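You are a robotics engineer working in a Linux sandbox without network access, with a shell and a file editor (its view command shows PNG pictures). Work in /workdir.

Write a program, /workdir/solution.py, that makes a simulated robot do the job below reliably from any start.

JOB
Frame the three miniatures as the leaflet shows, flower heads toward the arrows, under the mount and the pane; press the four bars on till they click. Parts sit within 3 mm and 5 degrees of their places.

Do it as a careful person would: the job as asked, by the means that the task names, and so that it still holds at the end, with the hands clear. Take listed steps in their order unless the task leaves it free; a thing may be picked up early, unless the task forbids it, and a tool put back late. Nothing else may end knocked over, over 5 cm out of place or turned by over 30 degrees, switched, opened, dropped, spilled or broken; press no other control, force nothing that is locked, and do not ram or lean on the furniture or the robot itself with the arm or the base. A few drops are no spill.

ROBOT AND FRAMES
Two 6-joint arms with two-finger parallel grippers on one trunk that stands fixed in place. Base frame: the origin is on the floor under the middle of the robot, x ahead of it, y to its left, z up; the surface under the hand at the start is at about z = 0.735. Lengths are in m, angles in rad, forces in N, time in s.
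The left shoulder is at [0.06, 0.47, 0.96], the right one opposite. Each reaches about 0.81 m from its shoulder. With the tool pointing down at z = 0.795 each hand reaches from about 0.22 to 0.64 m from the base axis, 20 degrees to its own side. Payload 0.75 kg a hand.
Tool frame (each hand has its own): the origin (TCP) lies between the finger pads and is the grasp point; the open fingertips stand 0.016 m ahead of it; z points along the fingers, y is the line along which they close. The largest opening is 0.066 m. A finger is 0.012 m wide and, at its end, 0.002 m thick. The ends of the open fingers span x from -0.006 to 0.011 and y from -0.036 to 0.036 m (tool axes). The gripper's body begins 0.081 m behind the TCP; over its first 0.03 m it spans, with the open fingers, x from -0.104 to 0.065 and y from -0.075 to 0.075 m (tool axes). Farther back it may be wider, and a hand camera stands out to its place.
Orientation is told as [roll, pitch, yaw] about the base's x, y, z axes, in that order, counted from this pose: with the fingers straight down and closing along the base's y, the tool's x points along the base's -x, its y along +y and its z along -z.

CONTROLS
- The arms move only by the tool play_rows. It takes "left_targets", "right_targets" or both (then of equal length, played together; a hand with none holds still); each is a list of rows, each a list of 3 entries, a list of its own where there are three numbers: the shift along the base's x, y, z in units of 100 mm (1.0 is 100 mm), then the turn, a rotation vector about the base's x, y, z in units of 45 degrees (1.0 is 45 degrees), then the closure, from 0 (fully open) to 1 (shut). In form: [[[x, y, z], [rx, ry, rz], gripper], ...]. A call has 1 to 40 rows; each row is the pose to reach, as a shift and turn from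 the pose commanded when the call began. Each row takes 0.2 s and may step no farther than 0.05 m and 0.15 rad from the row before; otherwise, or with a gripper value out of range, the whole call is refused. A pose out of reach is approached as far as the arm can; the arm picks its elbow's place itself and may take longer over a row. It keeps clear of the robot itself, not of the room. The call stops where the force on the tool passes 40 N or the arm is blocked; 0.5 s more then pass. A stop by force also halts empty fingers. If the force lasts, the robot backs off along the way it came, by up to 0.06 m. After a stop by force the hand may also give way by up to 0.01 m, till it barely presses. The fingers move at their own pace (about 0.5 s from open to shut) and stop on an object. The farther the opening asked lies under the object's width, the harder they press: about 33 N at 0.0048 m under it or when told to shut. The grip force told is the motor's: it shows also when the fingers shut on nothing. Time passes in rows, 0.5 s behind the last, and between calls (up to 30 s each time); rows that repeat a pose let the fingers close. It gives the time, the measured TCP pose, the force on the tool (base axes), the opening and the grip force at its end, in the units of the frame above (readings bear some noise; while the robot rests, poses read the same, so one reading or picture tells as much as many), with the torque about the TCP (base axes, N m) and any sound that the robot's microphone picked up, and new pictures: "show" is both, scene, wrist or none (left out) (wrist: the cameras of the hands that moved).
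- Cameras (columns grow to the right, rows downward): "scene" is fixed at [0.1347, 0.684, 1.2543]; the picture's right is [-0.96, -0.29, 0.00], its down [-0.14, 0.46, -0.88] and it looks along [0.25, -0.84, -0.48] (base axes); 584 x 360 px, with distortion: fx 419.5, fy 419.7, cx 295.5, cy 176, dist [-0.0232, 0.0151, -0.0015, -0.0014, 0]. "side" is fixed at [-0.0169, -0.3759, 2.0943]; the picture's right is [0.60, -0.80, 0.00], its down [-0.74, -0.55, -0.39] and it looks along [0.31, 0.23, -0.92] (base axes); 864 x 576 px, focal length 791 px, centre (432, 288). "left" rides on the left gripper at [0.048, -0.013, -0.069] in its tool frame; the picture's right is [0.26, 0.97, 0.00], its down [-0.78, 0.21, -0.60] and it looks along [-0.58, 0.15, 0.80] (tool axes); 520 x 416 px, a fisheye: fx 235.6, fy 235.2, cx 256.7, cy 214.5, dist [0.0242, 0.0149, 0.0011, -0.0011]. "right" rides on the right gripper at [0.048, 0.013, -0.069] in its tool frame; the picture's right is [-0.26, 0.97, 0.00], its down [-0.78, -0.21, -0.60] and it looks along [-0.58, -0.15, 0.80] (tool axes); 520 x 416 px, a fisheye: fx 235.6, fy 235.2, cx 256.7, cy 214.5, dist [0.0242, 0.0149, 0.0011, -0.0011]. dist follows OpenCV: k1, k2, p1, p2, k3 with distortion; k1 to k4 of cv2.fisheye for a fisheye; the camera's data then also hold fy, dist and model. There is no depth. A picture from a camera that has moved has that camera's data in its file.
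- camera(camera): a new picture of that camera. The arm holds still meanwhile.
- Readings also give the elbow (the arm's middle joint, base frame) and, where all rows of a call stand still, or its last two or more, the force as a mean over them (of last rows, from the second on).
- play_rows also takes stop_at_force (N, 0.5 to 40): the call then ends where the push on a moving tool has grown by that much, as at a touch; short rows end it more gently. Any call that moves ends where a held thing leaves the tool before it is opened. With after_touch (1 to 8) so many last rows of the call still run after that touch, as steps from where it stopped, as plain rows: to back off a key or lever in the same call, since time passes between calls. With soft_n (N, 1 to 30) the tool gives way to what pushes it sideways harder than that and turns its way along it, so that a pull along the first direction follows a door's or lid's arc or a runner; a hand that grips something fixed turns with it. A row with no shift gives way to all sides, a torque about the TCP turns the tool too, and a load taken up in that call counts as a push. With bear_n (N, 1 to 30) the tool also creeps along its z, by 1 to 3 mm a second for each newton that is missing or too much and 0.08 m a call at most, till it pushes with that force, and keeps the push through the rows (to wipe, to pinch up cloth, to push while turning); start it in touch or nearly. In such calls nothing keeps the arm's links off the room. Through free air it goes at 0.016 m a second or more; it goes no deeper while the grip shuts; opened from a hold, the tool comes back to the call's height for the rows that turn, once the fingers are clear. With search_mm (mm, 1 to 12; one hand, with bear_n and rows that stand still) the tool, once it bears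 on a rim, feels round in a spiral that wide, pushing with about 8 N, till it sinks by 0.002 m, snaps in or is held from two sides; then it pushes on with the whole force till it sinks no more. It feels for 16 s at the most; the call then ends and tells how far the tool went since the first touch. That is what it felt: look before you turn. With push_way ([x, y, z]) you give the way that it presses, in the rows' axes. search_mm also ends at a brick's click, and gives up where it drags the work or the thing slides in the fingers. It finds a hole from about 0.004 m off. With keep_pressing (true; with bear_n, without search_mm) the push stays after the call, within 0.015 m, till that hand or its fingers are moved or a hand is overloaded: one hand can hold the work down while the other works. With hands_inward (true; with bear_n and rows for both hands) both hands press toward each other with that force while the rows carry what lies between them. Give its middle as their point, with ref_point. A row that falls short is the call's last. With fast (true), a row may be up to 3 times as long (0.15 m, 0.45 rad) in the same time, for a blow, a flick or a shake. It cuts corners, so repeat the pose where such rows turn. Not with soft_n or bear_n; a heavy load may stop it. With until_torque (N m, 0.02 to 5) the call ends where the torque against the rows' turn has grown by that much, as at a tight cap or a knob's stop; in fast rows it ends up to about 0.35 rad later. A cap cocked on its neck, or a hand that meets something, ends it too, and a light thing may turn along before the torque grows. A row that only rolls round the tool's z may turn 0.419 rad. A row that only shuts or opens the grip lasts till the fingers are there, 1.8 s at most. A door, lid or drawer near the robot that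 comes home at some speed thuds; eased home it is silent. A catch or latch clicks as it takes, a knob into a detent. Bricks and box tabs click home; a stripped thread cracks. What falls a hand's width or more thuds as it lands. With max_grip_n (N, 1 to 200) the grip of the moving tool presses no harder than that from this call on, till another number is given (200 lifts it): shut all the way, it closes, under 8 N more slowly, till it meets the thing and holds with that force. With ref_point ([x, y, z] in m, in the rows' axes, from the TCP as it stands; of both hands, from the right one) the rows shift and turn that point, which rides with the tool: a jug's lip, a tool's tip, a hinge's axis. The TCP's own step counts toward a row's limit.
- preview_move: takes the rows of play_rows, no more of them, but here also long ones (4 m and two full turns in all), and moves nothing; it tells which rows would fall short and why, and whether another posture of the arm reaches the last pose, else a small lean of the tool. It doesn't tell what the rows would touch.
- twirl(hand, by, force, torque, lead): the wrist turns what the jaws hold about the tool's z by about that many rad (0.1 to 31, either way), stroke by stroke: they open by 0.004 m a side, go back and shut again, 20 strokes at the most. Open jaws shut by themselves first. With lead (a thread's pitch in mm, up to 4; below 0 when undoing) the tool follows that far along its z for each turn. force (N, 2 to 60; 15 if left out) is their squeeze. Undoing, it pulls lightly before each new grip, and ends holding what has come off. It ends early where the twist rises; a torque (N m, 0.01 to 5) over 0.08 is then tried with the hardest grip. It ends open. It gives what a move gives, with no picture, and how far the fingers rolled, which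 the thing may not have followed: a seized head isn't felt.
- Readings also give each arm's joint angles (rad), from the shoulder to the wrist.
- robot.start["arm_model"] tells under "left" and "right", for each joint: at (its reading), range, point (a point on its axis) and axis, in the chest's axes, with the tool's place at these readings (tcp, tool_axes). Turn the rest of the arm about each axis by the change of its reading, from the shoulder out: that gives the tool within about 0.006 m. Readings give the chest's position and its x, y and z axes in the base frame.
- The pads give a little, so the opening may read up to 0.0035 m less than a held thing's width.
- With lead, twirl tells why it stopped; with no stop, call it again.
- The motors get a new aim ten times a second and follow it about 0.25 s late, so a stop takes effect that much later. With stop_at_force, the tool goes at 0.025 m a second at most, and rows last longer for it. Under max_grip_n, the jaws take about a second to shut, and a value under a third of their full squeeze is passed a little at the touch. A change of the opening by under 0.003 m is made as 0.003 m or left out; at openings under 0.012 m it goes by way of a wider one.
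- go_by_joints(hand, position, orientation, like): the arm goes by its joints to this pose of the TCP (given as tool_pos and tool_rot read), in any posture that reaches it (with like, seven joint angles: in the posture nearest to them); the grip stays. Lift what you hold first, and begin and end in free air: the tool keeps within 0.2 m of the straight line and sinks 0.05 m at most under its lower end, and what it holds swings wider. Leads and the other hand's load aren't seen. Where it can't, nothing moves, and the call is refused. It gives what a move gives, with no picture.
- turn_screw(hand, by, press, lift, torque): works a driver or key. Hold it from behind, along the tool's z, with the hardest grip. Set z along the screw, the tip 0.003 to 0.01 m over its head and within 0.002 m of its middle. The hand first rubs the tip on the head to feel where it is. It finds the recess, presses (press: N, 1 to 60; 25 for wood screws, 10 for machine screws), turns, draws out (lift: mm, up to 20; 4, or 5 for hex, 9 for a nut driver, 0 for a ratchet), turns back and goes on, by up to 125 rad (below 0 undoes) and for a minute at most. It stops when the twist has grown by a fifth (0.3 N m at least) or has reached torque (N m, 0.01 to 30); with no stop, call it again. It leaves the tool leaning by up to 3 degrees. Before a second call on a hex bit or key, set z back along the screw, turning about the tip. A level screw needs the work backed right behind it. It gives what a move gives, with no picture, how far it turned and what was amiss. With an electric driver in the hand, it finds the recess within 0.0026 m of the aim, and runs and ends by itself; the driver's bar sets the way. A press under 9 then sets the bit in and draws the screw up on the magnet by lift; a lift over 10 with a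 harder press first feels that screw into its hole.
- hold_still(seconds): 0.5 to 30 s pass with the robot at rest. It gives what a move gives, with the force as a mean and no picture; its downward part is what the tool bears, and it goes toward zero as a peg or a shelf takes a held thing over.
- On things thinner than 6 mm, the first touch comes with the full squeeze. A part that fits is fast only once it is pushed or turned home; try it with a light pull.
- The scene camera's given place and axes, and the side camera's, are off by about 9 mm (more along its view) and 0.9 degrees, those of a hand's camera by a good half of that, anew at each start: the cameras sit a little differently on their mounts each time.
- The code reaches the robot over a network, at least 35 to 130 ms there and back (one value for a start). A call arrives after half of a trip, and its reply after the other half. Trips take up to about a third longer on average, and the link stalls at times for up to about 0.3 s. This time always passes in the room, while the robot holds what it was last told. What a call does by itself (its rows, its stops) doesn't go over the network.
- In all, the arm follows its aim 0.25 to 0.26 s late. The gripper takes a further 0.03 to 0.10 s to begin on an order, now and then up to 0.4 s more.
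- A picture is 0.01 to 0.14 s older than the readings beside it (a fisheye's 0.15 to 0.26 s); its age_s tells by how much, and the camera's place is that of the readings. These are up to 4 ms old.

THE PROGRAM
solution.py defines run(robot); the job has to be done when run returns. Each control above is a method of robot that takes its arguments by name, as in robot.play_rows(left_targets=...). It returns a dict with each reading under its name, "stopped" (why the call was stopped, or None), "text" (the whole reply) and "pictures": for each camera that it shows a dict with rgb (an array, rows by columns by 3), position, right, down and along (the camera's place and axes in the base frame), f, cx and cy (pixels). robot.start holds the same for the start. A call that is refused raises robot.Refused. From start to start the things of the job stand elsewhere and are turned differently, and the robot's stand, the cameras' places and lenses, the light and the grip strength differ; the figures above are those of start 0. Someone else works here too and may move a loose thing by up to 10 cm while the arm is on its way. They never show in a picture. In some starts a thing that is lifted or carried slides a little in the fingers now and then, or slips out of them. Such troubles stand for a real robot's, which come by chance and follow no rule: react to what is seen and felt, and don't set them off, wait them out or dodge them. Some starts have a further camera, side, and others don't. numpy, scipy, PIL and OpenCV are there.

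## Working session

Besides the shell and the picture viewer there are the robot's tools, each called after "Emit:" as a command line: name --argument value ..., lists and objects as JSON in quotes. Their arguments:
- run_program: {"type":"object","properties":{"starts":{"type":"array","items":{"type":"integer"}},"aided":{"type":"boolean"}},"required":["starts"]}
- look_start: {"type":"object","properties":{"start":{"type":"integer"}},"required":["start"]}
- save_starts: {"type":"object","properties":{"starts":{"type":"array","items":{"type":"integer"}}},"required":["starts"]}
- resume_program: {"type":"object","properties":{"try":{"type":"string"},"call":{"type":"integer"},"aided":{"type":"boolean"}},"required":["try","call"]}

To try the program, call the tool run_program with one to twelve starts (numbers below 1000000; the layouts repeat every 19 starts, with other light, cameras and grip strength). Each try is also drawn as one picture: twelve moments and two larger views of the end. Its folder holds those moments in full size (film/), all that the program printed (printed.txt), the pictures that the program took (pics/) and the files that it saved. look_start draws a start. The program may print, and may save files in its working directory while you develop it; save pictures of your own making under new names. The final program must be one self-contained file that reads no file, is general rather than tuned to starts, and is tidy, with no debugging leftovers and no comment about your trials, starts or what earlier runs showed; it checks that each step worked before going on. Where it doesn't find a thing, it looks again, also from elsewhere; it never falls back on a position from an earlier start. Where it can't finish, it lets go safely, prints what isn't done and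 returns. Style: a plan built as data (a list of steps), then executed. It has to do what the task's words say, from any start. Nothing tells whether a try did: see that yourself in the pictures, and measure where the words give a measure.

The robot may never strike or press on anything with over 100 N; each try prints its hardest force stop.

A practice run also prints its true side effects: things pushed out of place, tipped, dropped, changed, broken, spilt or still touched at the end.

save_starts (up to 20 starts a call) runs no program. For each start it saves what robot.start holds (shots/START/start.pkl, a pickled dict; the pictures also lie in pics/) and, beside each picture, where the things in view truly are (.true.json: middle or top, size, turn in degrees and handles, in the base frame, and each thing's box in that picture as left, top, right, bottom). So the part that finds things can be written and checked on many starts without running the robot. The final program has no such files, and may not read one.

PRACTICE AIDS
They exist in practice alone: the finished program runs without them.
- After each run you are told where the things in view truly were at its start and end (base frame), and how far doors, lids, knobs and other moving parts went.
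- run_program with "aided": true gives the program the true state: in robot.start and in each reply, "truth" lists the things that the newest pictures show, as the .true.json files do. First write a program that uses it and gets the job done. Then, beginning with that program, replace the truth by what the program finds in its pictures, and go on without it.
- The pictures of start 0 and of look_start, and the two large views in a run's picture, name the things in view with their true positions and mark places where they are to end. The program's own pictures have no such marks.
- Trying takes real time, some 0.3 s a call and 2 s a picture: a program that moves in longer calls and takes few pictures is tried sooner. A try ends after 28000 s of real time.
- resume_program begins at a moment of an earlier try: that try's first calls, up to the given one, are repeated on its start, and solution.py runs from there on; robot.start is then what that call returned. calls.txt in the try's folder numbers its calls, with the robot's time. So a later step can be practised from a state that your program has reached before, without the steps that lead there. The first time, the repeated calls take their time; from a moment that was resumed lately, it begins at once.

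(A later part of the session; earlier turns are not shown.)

```bash
cd /workdir; sed -n 319,483p runs/016_start92/log.txt | cut -c1-170 | awk '/^ L/{printf "%s", substr($0,1,95); next} {print}' | cut -c1-230
```

```text
== pick first short bar right grip [-8.6  0.  19. ] lean 10 roll 0 on frame from [ 385.2 -284.   734.9] to [ 511.7 -127.   760.5]
 L147 t=555 c485 n0 frame:86/0.95(1.5mm,0.2d) fshortW:90/0.99(2.7mm,3.8d)     tool [ 2.6  2.8 80.8] [ 3.   2.2 -0.3] w 32.1
 L148 t=558 c489 n0 fshort:111/0.93x0.71     tool [-0.3  0.3 28.8] [-0.4 -0.2  0.2] w 32.1
 L149 t=559 c491 n0 fshort:110/1.00     tool [-0.4 -0.8 14.6] [-0.5 -0.4 -0. ] w 32.1
 L150 t=569 c502 n8 fshort:101/0.92     tool [ 0.8  0.  -0.4] [-0.2 -0.6  0. ] w 32.1
 L151 t=569 c503 n0 fshort:101/0.92     tool [ 0.8  0.  -0.3] [-0.3 -0.8 -0. ] w 32.1
 L152 t=570 c505 n0 fshort:60/1.00     held [ 0.8 -0.1  0.5] [-0.2  1.1 -0.1] w 20.1
 L153 t=571 c507 n0 fshort=:60/1.00     held [ 0.8 -0.1  0.5] [-0.2  1.1 -0.1] w 20.1
== lay first short bar right grip [-7.8  0.1 18.6] lean 11 roll 0 on frame from [ 387.8 -282.8  764.9] to [ 511.8 -127.1  760.5]
 L154 t=576 c511 n0 fshort=:60/1.00 frame:281/0.98     held [ 0.  0. -0.] [-0.  0. -0.]  part [-3.1 -2.4 47.2] [-0.5  0.8 -0.1] F [-12.9 -11.2   0.5] w 20.1
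 L155 t=577 c513 n0 fshort:62/1.00 frame:271/0.95     held [ 0.4  0.  -0.1] [0.1 0.4 0.1]  part [ 2.1  2.  28.6] [ 0.2 -0.2  0.3] F [3.7 2.1 3.6] w 20.1
 L156 t=582 c519 n5 fshort=:55/0.89x0.59 frame:276/0.97     held [ 0.4  0.  -0.1] [0.1 0.4 0.1]  part [ 0.   0.3 14.8] [ 0.1 -0.1 -0. ] F [-9.4 -8.7 -1.4] w 20.1
 L157 t=584 c521 n1 fshort=:55/0.89x0.59 frame:275/0.97     held [ 0.4  0.  -0.1] [0.1 0.4 0.1]  part [ 0.2  0.7 13.5] [ 0.1 -0.1 -0.1] F [-13.3 -11.8   2.9] w 20.1
 L158 t=585 c523 n1 fshort=:55/0.89x0.59 frame:276/0.98     held [ 0.4  0.  -0.1] [0.1 0.4 0.1]  part [ 0.3  0.8 13.3] [-0.  -0.2 -0.1] F [-6.7 -6.2  5.1] w 20.1
 L159 t=587 c525 n1 fshort=:55/0.89x0.59 frame:274/0.97     held [ 0.4  0.  -0.1] [0.1 0.4 0.1]  part [ 0.4  0.9 13.2] [-0.2 -0.2 -0.1] F [-7.3 -5.4  5.2] w 20.1
   ->lower False
 L160 t=595 c534 n8 fshort=:54/0.89x0.59 frame:279/0.95     held [ 0.4  0.  -0.1] [0.1 0.4 0.1]  part [ 0.6  1.2 16.7] [-0.2 -0.1  0.2] F [-8.2 -6.6 -1.2] w 20.1
 L161 t=598 c538 n3 fshort=:55/0.89x0.59 frame:279/0.97     held [ 0.4  0.  -0.1] [0.1 0.4 0.1]  part [ 0.5 -0.  14.3] [-0.3 -0.3  0.1] F [ 6.6  5.8 -1.4] w 20.1
 L162 t=599 c540 n1 fshort=:54/0.89x0.59 frame:274/0.97     held [ 0.4  0.  -0.1] [0.1 0.4 0.1]  part [ 1.3  0.9 13.3] [ 0.1 -0.5 -0.1] F [4.3 5.1 0.9] w 20.1
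 L163 t=602 c544 n1 fshort=:54/0.89x0.59 frame:274/0.98     held [ 0.4  0.  -0.1] [0.1 0.4 0.1]  part [ 1.9  1.8 12.9] [ 0.3 -0.6 -0.3] F [-13.9 -11.2   7. ] w 20.1
 L164 t=603 c546 n1 fshort=:54/0.89x0.59 frame:275/0.95     held [ 0.4  0.  -0.1] [0.1 0.4 0.1]  part [ 1.8  1.7 13. ] [ 0.  -0.5  0.4] F [-8.9 -6.9  5.3] w 20.1
   ->lower False
 L165 t=610 c554 n7 fshort=:55/0.89x0.59 frame:277/0.97     held [ 0.4  0.  -0.1] [0.1 0.4 0.1]  part [ 0.1 -0.3 15.3] [-0.3 -0.1 -0. ] F [-4.  -3.  -1.6] w 20.1
 L166 t=613 c558 n1 fshort=:55/0.89x0.59 frame:273/0.97     held [ 0.4  0.  -0.1] [0.1 0.4 0.1]  part [ 1.   0.7 13.6] [-0.1 -0.3 -0.1] F [-5.2 -4.   3. ] w 20.1
 L167 t=614 c560 n1 fshort=:55/0.89x0.59 frame:273/0.96     held [ 0.4  0.  -0.1] [0.1 0.4 0.1]  part [ 0.8  0.4 13. ] [-0.1 -0.3 -0.1] F [-1.3 -1.8  5.4] w 20.1
 L168 t=616 c562 n1 fshort=:54/0.89x0.59 frame:276/0.97     held [ 0.4  0.  -0.1] [0.1 0.4 0.1]  part [ 0.9  0.4 13. ] [-0.1 -0.3 -0.1] F [-1.8 -0.7  6.4] w 20.1
   ->lower False
 L169 t=620 c567 n4 fshort=:54/0.89x0.59 frame:275/0.96     held [ 0.4  0.  -0.1] [0.1 0.4 0.1]  part [-0.3  0.2 14.5] [-0.1 -0.2 -0. ] F [-2.8 -2.  -0.6] w 20.1
 L170 t=622 c569 n1 fshort=:54/0.89x0.59 frame:276/0.98     held [ 0.4  0.  -0.1] [0.1 0.4 0.1]  part [ 1.5  1.4 14.7] [ 0.1 -0.7  0. ] F [1.3 1.7 4.4] w 20.1
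 L171 t=623 c571 n1 fshort=:54/0.89x0.59 frame:277/0.97     held [ 0.4  0.  -0.1] [0.1 0.4 0.1]  part [ 1.1 -0.4 12.9] [-0.4 -0.6  0.2] F [-8.6 -6.5  2.8] w 20.1
 L172 t=624 c573 n1 fshort=:54/0.89x0.59 frame:274/0.96     held [ 0.4  0.  -0.1] [0.1 0.4 0.1]  part [ 1.6  0.8 12.7] [ 0.  -0.7  0.1] F [1.4 1.4 4.8] w 20.1
   ->lower False
 L173 t=627 c577 n1 fshort=:54/0.89x0.59 frame:278/0.97     held [ 0.4  0.  -0.1] [0.1 0.4 0.1]  part [ 0.7  0.1 15.4] [-0.4 -0.2  0. ] F [-6.8 -6.1 -2.2] w 20.1
 L174 t=629 c581 n1 fshort=:54/0.89x0.59 frame:273/0.97     held [ 0.4  0.  -0.1] [0.1 0.4 0.1]  part [ 1.9  0.8 13.3] [-0.3 -0.4  0. ] F [-1.7 -2.8  3.7] w 20.1
 L175 t=631 c583 n1 fshort=:54/0.89x0.59 frame:274/0.98     held [ 0.4  0.  -0.1] [0.1 0.4 0.1]  part [ 2.4  1.6 12. ] [ 0.1 -0.7 -0.1] F [8.5 6.8 2.8] w 20.1
 L176 t=632 c585 n1 fshort=:54/0.89x0.59 frame:272/0.98     held [ 0.4  0.  -0.1] [0.1 0.4 0.1]  part [ 2.3  1.5 12.1] [ 0.  -0.7  0. ] F [-10.2  -8.8   5.6] w 20.1
 L177 t=633 c587 n1 fshort=:54/0.89x0.59 frame:272/0.98     held [ 0.4  0.  -0.1] [0.1 0.4 0.1]  part [ 2.3  1.4 12.2] [ 0.  -0.7  0. ] F [-9.9 -7.7  5.2] w 20.1
   ->lower False
 L178 t=638 c592 n4 fshort=:54/0.89x0.59 frame:279/0.97     held [ 0.4  0.  -0.1] [0.1 0.4 0.1]  part [-1.1 -0.4 15.1] [-0.4 -0.  -0. ] F [-0.6 -0.1 -3. ] w 20.1
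 L179 t=640 c596 n1 fshort=:54/0.89x0.59 frame:273/0.97     held [ 0.4  0.  -0.1] [0.1 0.4 0.1]  part [ 1.1  1.2 14.5] [ 0.1 -0.7  0.1] F [1.3 1.2 3.3] w 20.1
 L180 t=643 c600 n1 fshort=:54/0.89x0.59 frame:277/0.97     held [ 0.4  0.  -0.1] [0.1 0.4 0.1]  part [ 1.1 -0.3 13.4] [-0.3 -0.7  0.3] F [-0.4 -0.8  3. ] w 20.1
 L181 t=644 c602 n1 fshort=:54/0.89x0.59 frame:275/0.97     held [ 0.4  0.  -0.1] [0.1 0.4 0.1]  part [ 0.9  0.4 12.4] [ 0.  -0.6 -0.1] F [-0.3 -0.1  4.3] w 20.1
 L182 t=646 c604 n1 fshort=:54/0.89x0.59 frame:273/0.96     held [ 0.4  0.  -0.1] [0.1 0.4 0.1]  part [ 0.7  0.4 12.1] [ 0.  -0.6 -0.1] F [-4.7 -3.7  4.5] w 20.1
 L183 t=647 c606 n1 fshort=:54/0.89x0.59 frame:273/0.96     held [ 0.4  0.  -0.1] [0.1 0.4 0.1]  part [ 0.8  0.4 12. ] [ 0.  -0.6 -0.1] F [-5.  -2.8  4.9] w 20.1
   ->lower False
 L184 t=655 c615 n8 fshort=:54/0.89x0.59 frame:276/0.97     held [ 0.4  0.  -0.1] [0.1 0.4 0.1]  part [ 0.7  0.3 15.8] [-0.2 -0.2  0.2] F [ 9.3 10.2 -0.3] w 20.1
 L185 t=663 c624 n8 fshort=:54/0.89x0.59 frame:277/0.97     held [ 0.4  0.  -0.1] [0.1 0.4 0.1]  part [-0.1  0.4 15.8] [-0.   0.1  0.1] F [ 4.6  5.5 -2.7] w 20.1
 L186 t=666 c628 n1 fshort=:54/0.89x0.59 frame:277/0.97     held [ 0.4  0.  -0.1] [0.1 0.4 0.1]  part [ 0.  -1.3 12.3] [ 0.  -0.2  0.1] F [ 9.2  7.9 -0.7] w 20.1
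 L187 t=667 c630 n1 fshort=:54/0.89x0.59 frame:273/0.96     held [ 0.4  0.  -0.1] [0.1 0.4 0.1]  part [ 1.1  0.5 12.1] [ 0.7 -0.5 -0.1] F [-1.4  0.   4.3] w 20.1
 L188 t=668 c632 n1 fshort=:54/0.89x0.59 frame:273/0.96     held [ 0.4  0.  -0.1] [0.1 0.4 0.1]  part [ 1.6  0.8 12. ] [ 0.8 -0.6 -0. ] F [0.4 1.8 6.8] w 20.1
   ->lower False
 L189 t=677 c641 n8 fshort=:54/0.89x0.59 frame:279/0.98     held [ 0.4  0.  -0.1] [0.1 0.4 0.1]  part [ 0.3 -0.7 14.5] [0.3 0.1 0.4] F [-1.2  0.7 -2.9] w 20.1
 L190 t=685 c650 n8 fshort=:54/0.89x0.59 frame:277/0.97     held [ 0.4  0.  -0.1] [0.1 0.4 0.1]  part [-0.2 -1.4 15.3] [0.3 0.4 0.1] F [-1.9 -1.5 -1.5] w 20.1
 L191 t=691 c658 n5 fshort=:54/0.89x0.59 frame:274/0.97     held [ 0.4  0.  -0.1] [0.1 0.4 0.1]  part [ 1.6  0.2 16.2] [ 0.5  0.2 -0.1] F [-13.2 -10.7   1.5] w 20.1
 L192 t=692 c660 n1 fshort=:54/0.89x0.59 frame:277/0.98     held [ 0.4  0.  -0.1] [0.1 0.4 0.1]  part [ 1.3 -0.6 13.1] [0.2 0.4 0.2] F [-5.2 -4.5  4.3] w 20.1
 L193 t=694 c662 n1 fshort:54/0.89x0.59 frame:275/0.97     held [ 0.6  0.1 -0.1] [0.2 0.  0.2]  part [ 2.1  0.8 11.6] [ 0.6 -0.5  0.3] F [10.2  9.2  3.8] w 20.1
 L194 t=695 c664 n1 fshort=:54/0.89x0.59 frame:271/0.97     held [ 0.6  0.1 -0.1] [0.2 0.  0.2]  part [ 2.4  1.  11.4] [ 0.7 -0.8  0.1] F [-4.  -2.6  6.6] w 20.1
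 L195 t=696 c666 n1 fshort=:54/0.89x0.59 frame:272/0.96     held [ 0.6  0.1 -0.1] [0.2 0.  0.2]  part [ 2.3  0.9 11.4] [ 0.6 -0.7  0.3] F [-9.7 -9.1  5.5] w 20.1
   ->lower False
 L196 t=701 c671 n4 fshort=:53/0.88x0.59 frame:279/0.97     held [ 0.6  0.1 -0.1] [0.2 0.  0.2]  part [-1.2 -0.1 15.6] [ 0.3  0.4 -0.1] F [ 7.3  5.1 -1.7] w 20.1
 L197 t=704 c677 n1 fshort=:53/0.88x0.59 frame:275/0.96     held [ 0.6  0.1 -0.1] [0.2 0.  0.2]  part [-0.8  0.7 12.4] [ 0.7  0.  -0.2] F [-1.2  0.9  3.6] w 20.1
 L198 t=706 c679 n1 fshort=:54/0.89x0.59 frame:276/0.96     held [ 0.6  0.1 -0.1] [0.2 0.  0.2]  part [ 0.   0.6 11.6] [ 0.6 -0.1  0.1] F [5.3 5.7 6.9] w 20.1
 L199 t=707 c681 n1 fshort=:53/0.88x0.59 frame:274/0.96     held [ 0.6  0.1 -0.1] [0.2 0.  0.2]  part [ 0.2  0.6 11.4] [ 0.6 -0.3  0.2] F [2.9 3.8 6.3] w 20.1
 L200 t=708 c683 n1 fshort=:53/0.88x0.59 frame:275/0.96     held [ 0.6  0.1 -0.1] [0.2 0.  0.2]  part [ 0.2  0.6 11.3] [ 0.6 -0.4  0.2] F [-4.3 -4.   5.9] w 20.1
   ->lower False
== lay first short bar right grip [-7.2 -0.  18.8] lean 11 roll -0 on table from [ 512.6 -126.5  771.8] to [ 400. -300.  735.]
 L201 t=720 c688 n0 fshort:58/0.98     held [-0.7 -0.  -0. ] [-0.1 -0.1  0.1]  part [ 0.6 -1.2 40.8] [-0.6 -0.6  0.1] F [2.9 0.5 4.7] w 20.1
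 L202 t=723 c692 n0 fshort=:60/1.00     held [-0.7 -0.  -0. ] [-0.1 -0.1  0.1]  part [ 0.5 -1.9 13.6] [-0.  -0.2  0.1] F [-4.5 -2.7  3.6] w 20.1
 L203 t=724 c694 n1 fshort=:60/1.00     held [-0.7 -0.  -0. ] [-0.1 -0.1  0.1]  part [-0.2  0.2  2.6] [0.5 0.1 0.1] F [-3.9 -1.6  4.4] w 20.1
 L204 t=725 c696 n1 fshort=:60/1.00     held [-0.7 -0.  -0. ] [-0.1 -0.1  0.1]  part [-0.5 -0.1  0.9] [ 0.5  0.2 -0. ] F [-7.3 -3.5  7.3] w 20.1
   ->lower True
   TRUTH short frame bar [ 404. -303.  741.] 179.0 0
 L205 t=728 c699 n0 fshort:116/1.00(1.4mm,0.5d)  part [-0.3 -0.1  1.1] [-0.2  0.1 -0.3] F [-2.2lay the first short bar in: the first short bar does not go in from this grip
== pick first short bar right grip [-8.6  0.  19. ] lean 10 roll 0 on frame from [ 400.1 -300.3  736.1] to [ 512.4 -127.1  760.5]
 L206 t=730 c701 n0 fshortW:96/1.00(0.7mm,1.3d)     tool [-2.  -0.4 72.7] [-0.5  1.3  0.6] w 32.1
 L207 t=732 c703 n0 fshort:108/1.00     tool [ 1.3  0.1 33. ] [ 0.2 -0.8  0.1] w 32.1
 L208 t=734 c706 n1 fshort:110/1.00     tool [-1.  -0.  13.9] [-0.1  0.1 -0. ] w 32.1
 L209 t=736 c709 n2 fshort:110/1.00     tool [0.5 0.3 0.7] [ 0.  -0.4  0.1] w 32.1
 L210 t=736 c710 n0 fshort:110/1.00     tool [0.4 0.3 0.8] [ 0.2 -0.4  0.1] w 32.1
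 L211 t=738 c712 n0 fshort=:62/1.00     held [ 0.6 -0.1 -0.7] [-0.3  0.1 -0.1] w 20.1
 L212 t=739 c714 n0 fshort=:62/1.00     held [ 0.6 -0.1 -0.7] [-0.3  0.1 -0.1] w 20.1
== lay first short bar right grip [-8.2  0.1 19.8] lean 10 roll 0 on frame from [ 400.8 -300.3  765.2] to [ 512.3 -127.   760.5]
 L213 t=750 c719 n0 fshort:62/1.00 frame:278/0.94     held [ 0.7 -0.  -0.5] [ 0.  -0.2 -0.1]  part [-2.2  1.  50.9] [-0.1  0.1 -0.2] F [-4.9 -4.7  2.6] w 20.1
 L214 t=753 c723 n0 fshort=:62/1.00 frame:275/0.98     held [ 0.7 -0.  -0.5] [ 0.  -0.2 -0.1]  part [ 0.3 -0.  27.2] [ 0.2 -0.3  0. ] F [-0.3  0.5  3.1] w 20.1
 L215 t=758 c729 n5 fshort=:55/0.89x0.59 frame:282/0.97     held [ 0.7 -0.  -0.5] [ 0.  -0.2 -0.1]  part [ 0.3  0.2 15.1] [ 0.4 -0.2  0.2] F [3.9 4.3 0.1] w 20.1
 L216 t=760 c731 n1 fshort:55/0.89x0.59 frame:278/0.97     held [ 0.2 -0.  -0.7] [ 0.   0.  -0.1]  part [-0.5 -0.8 10.3] [ 0.3  0.2 -0.1] F [-8.3 -7.8  3.3] w 20.1
 L217 t=761 c733 n1 fshort=:55/0.89x0.59 frame:276/0.98     held [ 0.2 -0.  -0.7] [ 0.   0.  -0.1]  part [ 0.5 -0.2  6.7] [ 0.5 -0.1 -0.2] F [4.  3.7 3.8] w 20.1
 L218 t=762 c735 n1 fshort=:61/0.98 frame:279/0.97     held [ 0.2 -0.  -0.7] [ 0.   0.  -0.1]  part [-0.2 -0.1  3. ] [0.5 0.1 0.2] F [-0.1  0.1  3.3] w 20.1
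 L219 t=765 c739 n1 fshort=:62/1.00 frame:278/0.96     held [ 0.2 -0.  -0.7] [ 0.   0.  -0.1]  part [0.4 0.7 0.8] [ 0.8 -0.1 -0.1] F [4.8 3.8 7.2] w 20.1
   ->lower True
   TRUTH short frame bar [ 517. -131.  768.] 92.0 0
 L220 t=768 c742 n0 frame:304/0.96 fshort:60/0.98(1.0mm,1.7d)  part [0.  0.1 0.9] [0.1 0.1 1.6]
```

```bash
cd /workdir; cat src/f_things.py; cat src/e_scene.py
```

```text
# ---------------------------------------------------------------- the things of the job

LEANS = np.arange(-20, 36, 5) * DEG
HALF_TURN = flat(0, 0, 0, np.pi)


def opening_for(width):
    return min(width + 12 * MM, FULL_OPENING)


def leaning_grips(holds):
    """The tool's poses in a thing's frame, and how awkward each is.

    Each hold has an awkwardness, a yaw, an offset along the jaws and a height for the fingertips.
    """
    grips, costs = [], []
    for (cost, yaw, offset, tips), flip, lean in itertools.product(holds, (0, np.pi), LEANS):
        axes = leaning_down(yaw + flip, lean)
        place = carry(flat(0, 0, 0, yaw), [offset, 0, tips + 5 * MM * abs(np.sin(lean))])
        grips.append(pose(place - axes @ FINGERTIPS, axes))
        costs.append(cost + (lean / (20 * DEG if lean > 0 else 10 * DEG)) ** 2)
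    return np.array(grips), np.array(costs)


class Leaflet(Thing):
    def hues(self, view, at):
        """For each window of the drawing from above, how much it shows of each flower's hue."""
        inks = [view.ink(at @ pose(window), 5 * MM)[1].mean(0) for window in DRAWN_WINDOWS]
        return np.array(inks) @ np.array(list(FLOWER_HUES.values())).T

    def recognised(self, view, fit, sides):
        index, likeness = view.likenesses(self.shape, fit.pose, ())
        drawn = self.shape.outline @ DARK > 0
        found = (likeness[drawn[index]] > 0.7).sum() / drawn.sum()
        return fit.pose if fit.error < 0.36 and sides[2] > 0.5 and found > 0.7 else None


@dataclass(eq=False)
class Part(Thing):
    """A thing that goes into the frame.

    `seats` are its places there, `rims` the heights above them of what it has to slip past, and `proud` is how
    far above them it is let go. It is `seated` once it was seen there, and `fast` once it is in for good:
    from then on it counts as a piece of the frame, to which it adds the shape `inlaid`.
    """
    inlaid: Shape = None
    seats: tuple = ()
    rims: tuple = ()
    proud: float = 0.0
    fast: bool = False
    stands = ()
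    rolls = (0,)

    def holds(self):
        """Where the jaws may close on it."""
        raise NotImplementedError

    def confirmed(self, view, fit):
        return self.framed or max(view.ends(self.shape, fit.pose, X_AXIS)[1]) < 1

    def misfit(self, target):
        """How far its lower corners lie from a target's: the most sideways, the least and the most in height."""
        offsets = carry(inv(target) @ self.now(), self.shape.corners) - self.shape.corners
        return np.abs(offsets[:, :2]).max(), offsets[:, 2].min(), offsets[:, 2].max()

    def corners_held(self):
        return carry(self.pose, self.shape.corners)

    def rolled(self, grips, roll):
        """Grips turned about the part's length, with the lower fingertip about as high as before."""
        return pose(Z_AXIS * abs(np.sin(roll)) * (self.opening / 2 - 4 * MM), turn(X_AXIS * roll)) @ grips

    @property
    def width(self):
        return 2 * self.shape.size[1]

    @property
    def opening(self):
        return opening_for(self.width)


class Miniature(Part):
    stands = MINIATURE_STANDS

    def holds(self):
        return [((offset / 8) ** 2, yaw, offset * MM, 1.2 * MM) for yaw in (0, np.pi / 2) for offset in (-6, -3, 0, 3, 6)]

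    def recognised(self, view, fit, sides):
        points, ink = view.ink(fit.pose @ pose(self.shape.size * Z_AXIS), 18 * MM)
        heads = {colour: np.maximum(ink @ hue - 0.6 * norm(ink, axis=1), 0) for colour, hue in FLOWER_HUES.items()}
        colour = max(heads, key=lambda colour: heads[colour].sum())
        if sides.min() < 0.6 or not self.name.startswith(colour) or heads[colour].mean() < 0.006:
            return None
        u, v, _ = heads[colour] @ points
        return fit.pose @ flat(0, 0, 0, np.round(np.arctan2(-u, v) / (90 * DEG)) * 90 * DEG)

    def confirmed(self, view, fit):
        if not view.shows(view.project(carry(fit.pose, 0.8 * self.shape.hull))).all():
            return True
        at = self.recognised(view, fit, np.ones(5))
        return at is not None and np.allclose(at, fit.pose)


class Sheet(Part):
    stands = SHEET_STANDS

    @property
    def sought(self):
        return self.inlaid if self.inlaid and self.seated else self.shape

    def holds(self):
        """The fingertips reach below it: below the pane only so far that it is inside the rim when they meet the mount."""
        deep = [(abs(notch) / 40 + (offset / 8) ** 2, 0, (notch + offset) * MM, -(self.proud or 3 * MM))
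                for notch in (-60, 0, 60) for offset in (-6, -3, 0, 3, 6)]
        return deep + [(12 + abs(notch) / 3, 0, notch * MM, 0) for notch in (-60, 0, 60)]


class Bar(Part):
    rolls = np.arange(-15, 16, 5) * DEG

    @property
    def sought(self):
        return self.inlaid if self.framed or isinstance(self.holder, Hand) else self.shape

    def holds(self):
        farthest = 0.7 * self.shape.size[0] - 12 * MM
        return [((offset / (0.6 * self.shape.size[0])) ** 2, 0, offset, 3 * MM)
                for offset in np.linspace(-farthest, farthest, 7)]

    def recognised(self, view, fit, sides):
        flanked = sides[2:4].min() > 0.25 and sides[2:4].max() > 0.85 and sides[4] > 0.78
        return fit.pose if flanked and view.ends(self.sought, fit.pose, X_AXIS) == ([1, 1], [-1, -1]) else None

    def confirmed(self, view, fit):
        short_of, past = view.ends(self.shape, fit.pose, X_AXIS)
        return self.framed or min(short_of) >= 0 >= max(past)


class Kit:
    """Everything that lies on the table."""

    def __init__(self):
        def lying(height):
            return flat(0, 0, TABLE + height * MM)

        def either_way(*seats):
            return tuple(seat @ flip for seat in seats for flip in (np.eye(4), HALF_TURN))

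        self.table = Thing("table", table_shape(), lying(0))
        self.trunk = Thing("trunk", TRUNK, np.eye(4))
        self.frame = Thing("frame", frame_shape(), lying(0), turns=(-150, -30), whole=0.7, sure=0.85, enough=0.65)
        self.leaflet = Leaflet("leaflet", leaflet_shape(), lying(1) @ pose(axes=turn(X_AXIS * 75.5 * DEG)), (1, 1, 0.2),
                               (-105, -75), whole=0.6, sure=0.7)
        self.boards = [Thing(f"{which} board", board_shape(), lying(0), whole=0.7, sure=0.8) for which in ("one", "other")]
        self.miniatures = [Miniature(f"{colour} miniature", miniature_shape(), lying(7), (7, 3, 3), (-135, -45),
                                     whole=0.95, sure=0.85, inlaid=miniature_shape(True), rims=(5.6 * MM,))
                           for colour in FLOWER_HUES]
        self.mount = Sheet("mount", mount_shape(), lying(9), (7, 3, 2), sure=0.75, enough=0.5,
                           inlaid=mount_shape(True), seats=either_way(flat(0, 0, 19.8 * MM)), rims=(5.2 * MM,))
        self.pane = Sheet("pane", pane_shape(), lying(9), (7, 3, 2), sure=0.5, enough=0.5, least=1.0,
                          seats=either_way(flat(0, 0, 21.8 * MM)), rims=(3.2 * MM,), proud=2 * MM)
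        long_seats = either_way(*(flat(0, v * MM, 25 * MM) for v in (37, -37)))
        short_seats = either_way(*(flat(u * MM, 0, 25 * MM, np.pi / 2) for u in (102, -102)))
        self.long_bars = [Bar(f"{which} long bar", bar_shape(112.4), lying(3), (4, 8, 2), enough=0.45, seats=long_seats,
                              inlaid=bar_shape(112.4, True), rims=(6 * MM,), proud=1.5 * MM)
                          for which in ("first", "second")]
        self.short_bars = [Bar(f"{which} short bar", bar_shape(26), lying(3), (4, 8, 8), whole=0.9, enough=0.45,
                               seats=short_seats, inlaid=bar_shape(26, True), rims=(12.6 * MM, 6 * MM), proud=1.5 * MM)
                           for which in ("first", "second")]
        self.front, self.pictures_spot = np.inf, None
        self.bars = self.long_bars + self.short_bars
        self.parts = [self.mount, *self.miniatures, *self.bars, self.pane]

    def loose_parts(self):
        return [part for part in self.parts if not part.seated]
# ---------------------------------------------------------------- what is known about the scene

TABLE = 0.735
TRUNK = trunk_shape()


@dataclass(eq=False)
class Thing:
    """A thing and its pose: in the base frame, or in the frame of the hand or thing that holds it.

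    `rest` is its pose when it lies over the base's origin, `slack` how far its height and tilts may differ
    from that, and `turns` the yaws to look for. To be known in a picture, the share `whole` of its edges
    has to be in sight, and the share `sure` of these has to be found. To be followed, `enough` have to be.
    """
    name: str
    shape: Shape
    rest: np.ndarray = None
    slack: tuple = (0.3, 0.1, 0.1)
    turns: tuple = (-180, 0)
    whole: float = 0.8
    sure: float = 0.6
    enough: float = 0.55
    least: float = 3.0
    pose: np.ndarray = None
    holder: object = None
    slot: slice = None
    lost_at: np.ndarray = None
    seated: bool = False

    def now(self):
        return self.holder.now() @ self.pose if self.holder else self.pose

    def error_rates(self):
        return np.eye(6)

    @property
    def framed(self):
        return isinstance(self.holder, Thing) and not self.holder.shape.plain

    @property
    def sought(self):
        """The shape that is looked for in pictures."""
        return self.shape

    def back_in_place(self):
        """Whether it lies where it was missed."""
        return self.lost_at is not None and norm(gap(self.lost_at, self.now())[:3]) < 8 * MM

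    def lying(self, shift_mm, yaw_deg):
        """The covariance of the pose of the thing, lying about a place and a yaw."""
        height, roll, pitch = self.slack
        return spread([shift_mm, shift_mm, height], [roll, pitch, yaw_deg], inv(pose(axes=self.rest[:3, :3])))

    def recognised(self, view, fit, sides):
        """The thing's pose in the camera if it is what its shape was fitted to, otherwise None."""
        past = [view.ends(self.shape, fit.pose, axis)[1] for axis in (X_AXIS, Y_AXIS)]
        alike = (sides[:4] > 0.55).sum() >= 3 if self.shape.plain or self.shape.glassy else sides[4] > 0.72
        return fit.pose if alike and np.max(past) < 1 else None

    def confirmed(self, view, fit):
        """Whether the fit to a close picture bears out that the thing lies where it is thought to."""
        return fit.crosswise > 0.5


class Scene:
    """A Kalman filter over the things' poses and over the errors of the arms' readings."""

    def __init__(self):
        self.doubt = np.zeros((0, 0))
        self.things, self.hands = [], []

    def enrol(self, doubt):
        self.doubt = block_diag(self.doubt, doubt)
        return slice(len(self.doubt) - len(doubt), len(self.doubt))

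    def put(self, thing, at, doubt, holder=None):
        """Sets a thing's pose anew, whatever was known of it before."""
        if thing not in self.things:
            self.things.append(thing)
        thing.pose, thing.holder, thing.slot = at, holder, thing.slot or self.enrol(doubt)
        self.doubt[thing.slot] = self.doubt[:, thing.slot] = 0
        self.loosen(thing, doubt)

    def forget(self, thing):
        self.things = self.besides(thing)

    def loosen(self, thing, doubt):
        self.doubt[thing.slot, thing.slot] += doubt

    def sight(self, hand, thing):
        """A thing's pose in a hand's camera, and the rates of that pose with the filter's values."""
        rates = np.zeros((6, len(self.doubt)))
        at = thing.now()
        for body, sign in ((thing, 1), (hand, -1)):
            while body:
                rates[:, body.slot] += sign * adjoint(inv(at) @ body.now()) @ body.error_rates()
                body = body.holder
        return inv(hand.camera()) @ at, rates

    def knows(self, *things):
        return all(thing in self.things and (not isinstance(thing.holder, Thing) or self.knows(thing.holder))
                   for thing in things)

    def besides(self, *things):
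        return [other for other in self.things if other not in things]

    def hiders(self, hand, thing):
        into = inv(hand.camera())
        return [(other.shape, into @ other.now()) for other in self.besides(thing)
                if not other.shape.glassy and other.shape.plain <= thing.shape.glassy]

    def match(self, hand, view, thing, extra=0, start=None):
        """Fits a thing to a picture. Gives the fit, and a function that takes it into the filter."""
        expected, rates = self.sight(hand, thing)
        doubt = rates @ self.doubt @ rates.T + spread(0.15, 0.1) + extra
        fit = view.fit(thing.sought, expected, doubt, self.hiders(hand, thing), thing.least, start)

        def accept():
            self.loosen(thing, extra)
            gain = self.doubt @ rates.T @ inv(doubt)
            self.doubt -= gain @ (doubt - inv(inv(doubt) + fit.information)) @ gain.T
            self.doubt = (self.doubt + self.doubt.T) / 2
            self.correct(gain @ six_of(inv(expected) @ fit.pose))
        return fit, accept

    def correct(self, change):
        for thing in self.things:
            thing.pose = thing.pose @ motion(change[thing.slot])
        for hand in self.hands:
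            hand.errors += change[hand.slot]
            self.doubt[hand.slot, hand.slot][:6, :6] += np.eye(6) * (0.04 * norm(change[hand.slot][:6])) ** 2

    def track(self, hand, view, thing, leeway=None):
        """Takes a picture of a thing into the filter, with some leeway if that fits better. Gives the fit, if any.

        The pictures of a held thing are all alike, so they count only where they show a change.
        """
        fit, accept = self.match(hand, view, thing)
        if leeway is not None:
            wide, accept_wide = self.match(hand, view, thing, leeway)
            if wide.merit > 1.13 * fit.merit + 1:
                fit, accept = wide, accept_wide
        if fit.found < 10 or fit.share < thing.enough:
            return None
        if thing.holder is not hand:
            accept()
        elif fit.offset(self.sight(hand, thing)[0]) > 0.35:
            doubt = self.doubt[thing.slot, thing.slot].copy()
            accept()
            self.put(thing, thing.pose, doubt, hand)
        return fit

    def discover(self, hand, view, thing, low, high, masked, frame=None):
        """Searches a picture for a thing that lies on a part of the table, or on the frame. Tells whether it was found."""
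        camera, free, fits, thing.holder = hand.camera(), copy.copy(view), [], frame
        rest, into = (flat(0, 0, TABLE + 23 * MM), inv(frame.now())) if frame else (thing.rest, np.eye(4))
        for other in masked:
            if thing not in (other, other.holder) and len(other.shape.points) and other.shape.plain <= thing.shape.plain:
                hull = carry(inv(camera) @ other.now(), other.shape.hull)
                free.clear = free.clear & ~view.lens.covered(hull, 4 * other.shape.plain)
        yaws = np.arange(*np.array(thing.turns) * DEG, min(8 * DEG, 4.5 * MM / thing.shape.size[0]))
        for at in free.scan(thing.sought, camera, rest, yaws, low, high):
            self.put(thing, into @ at, thing.lying(6, 4), frame)
            fit = self.match(hand, view, thing)[0]
            whole = free.shows(view.project(carry(fit.pose, thing.sought.points))).mean()
            if whole > thing.whole and fit.share > thing.sure:
                fits.append((fit, view.sides(thing.sought, fit.pose, self.hiders(hand, thing))))
        for fit, sides in sorted(fits, key=lambda pair: -pair[0].merit):
            at = thing.recognised(view, fit, sides)
            if at is not None:
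                seen = camera @ at
                self.put(thing, into @ flat(*seen[:2, 3], 0, yaw_of(seen)) @ rest, thing.lying(100, 30), frame)
                self.match(hand, view, thing, start=at)[1]()
                return True
        self.forget(thing)
        return False


class Hand:
    """An arm with its camera, and where its tool truly is.

    The errors of its readings are six joint offsets, a shift of the shoulder, and a small rest
    at the tool that changes as the arm moves.
    """
    REST = spread(0.6, 0.25)
    holder = None

    def __init__(self, robot, scene, side):
        self.robot, self.scene, self.side = robot, scene, side
        self.arm = Arm(robot, side)
        self.chain = self.arm.chain
        self.lens = Lens(robot.start["pictures"][side], self.arm.read)
        self.calibrated = self.lens.calibrate(robot.start["pictures"][side]["rgb"], self.arm.opening)
        self.errors = np.zeros(15)
        self.slot = scene.enrol(block_diag(np.diag((np.r_[20, 8, 8, 30, 35, 55, 3, 3, 3] * 1e-3) ** 2), self.REST))
        self.last_look, self.camera_gap, self.shunned = self.arm.read, np.zeros(3), []
        scene.hands.append(self)

    def now(self):
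        tool = self.chain.forward(self.arm.angles + self.errors[:6])[0]
        return pose(self.errors[6:9]) @ tool @ motion(self.errors[9:])

    def camera(self):
        return self.now() @ self.lens.mount

    def error_rates(self):
        tool, rates = self.chain.forward(self.arm.angles + self.errors[:6])
        return np.hstack([np.kron(np.eye(2), tool[:3, :3].T) @ np.hstack([rates, np.eye(6, 3)]), np.eye(6)])

    def angles_for(self, goal, near=None):
        near = self.arm.angles if near is None else near
        goal = pose(-self.errors[6:9]) @ goal @ inv(motion(self.errors[9:]))
        return self.chain.inverse(goal, near + self.errors[:6]) - self.errors[:6]

    def can_take(self, goal, opening):
        """Whether the tool can stand at this pose, with the joints clear of their stops and the hand of the trunk."""
        angles = self.angles_for(goal, self.chain.posture(goal))
        tool = pose(self.errors[6:9]) @ self.chain.forward(angles + self.errors[:6])[0]
        gripper = carry(self.chain.forward(angles)[0], np.vstack(gripper_points(opening)))
        return (norm(gap(tool, goal)[:3]) < 5 * MM and self.chain.room(angles) > 0.02 and angles[4] > 0.25
                and TRUNK.distance(gripper).min() > 6 * MM)

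    def load(self):
        return next((thing for thing in self.scene.things if thing.holder is self), None)

    def bulk(self):
        """Points on the gripper and on what it holds, in the tool's frame."""
        load = self.load()
        return np.vstack([*gripper_points(FULL_OPENING), *([carry(load.pose, load.shape.hull)] if load else [])])

    def picture(self):
        """Takes a picture: anew, and with new readings, if the arm seems to have crept since it was last read."""
        for _ in range(3):
            reply, last_gap = self.robot.camera(camera=self.side), self.camera_gap
            picture = reply["pictures"][self.side]
            self.arm.snaps += "snap" in reply["text"]
            self.camera_gap = gap(self.arm.read @ self.lens.nominal, camera_pose(picture))[:3]
            if norm(self.camera_gap - last_gap) < 0.5 * MM:
                break
            self.arm.take(self.robot.hold_still(seconds=0.5))
        return self.view_of(picture)

    def view_of(self, picture):
        step = gap(self.last_look, self.arm.read)
        kept = np.exp(-0.01 - norm(step[:3]) / 0.3 - norm(step[3:]) / 1.5)
        rest, doubt = slice(self.slot.stop - 6, self.slot.stop), self.scene.doubt
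        self.errors[9:] *= kept
        doubt[rest] *= kept
        doubt[:, rest] *= kept
        doubt[rest, rest] += (1 - kept ** 2) * self.REST
        self.last_look = self.arm.read
        self.calibrated = self.calibrated or self.lens.calibrate(picture["rgb"], self.arm.opening)
        return View(self.lens, picture["rgb"], self.arm.opening)
```

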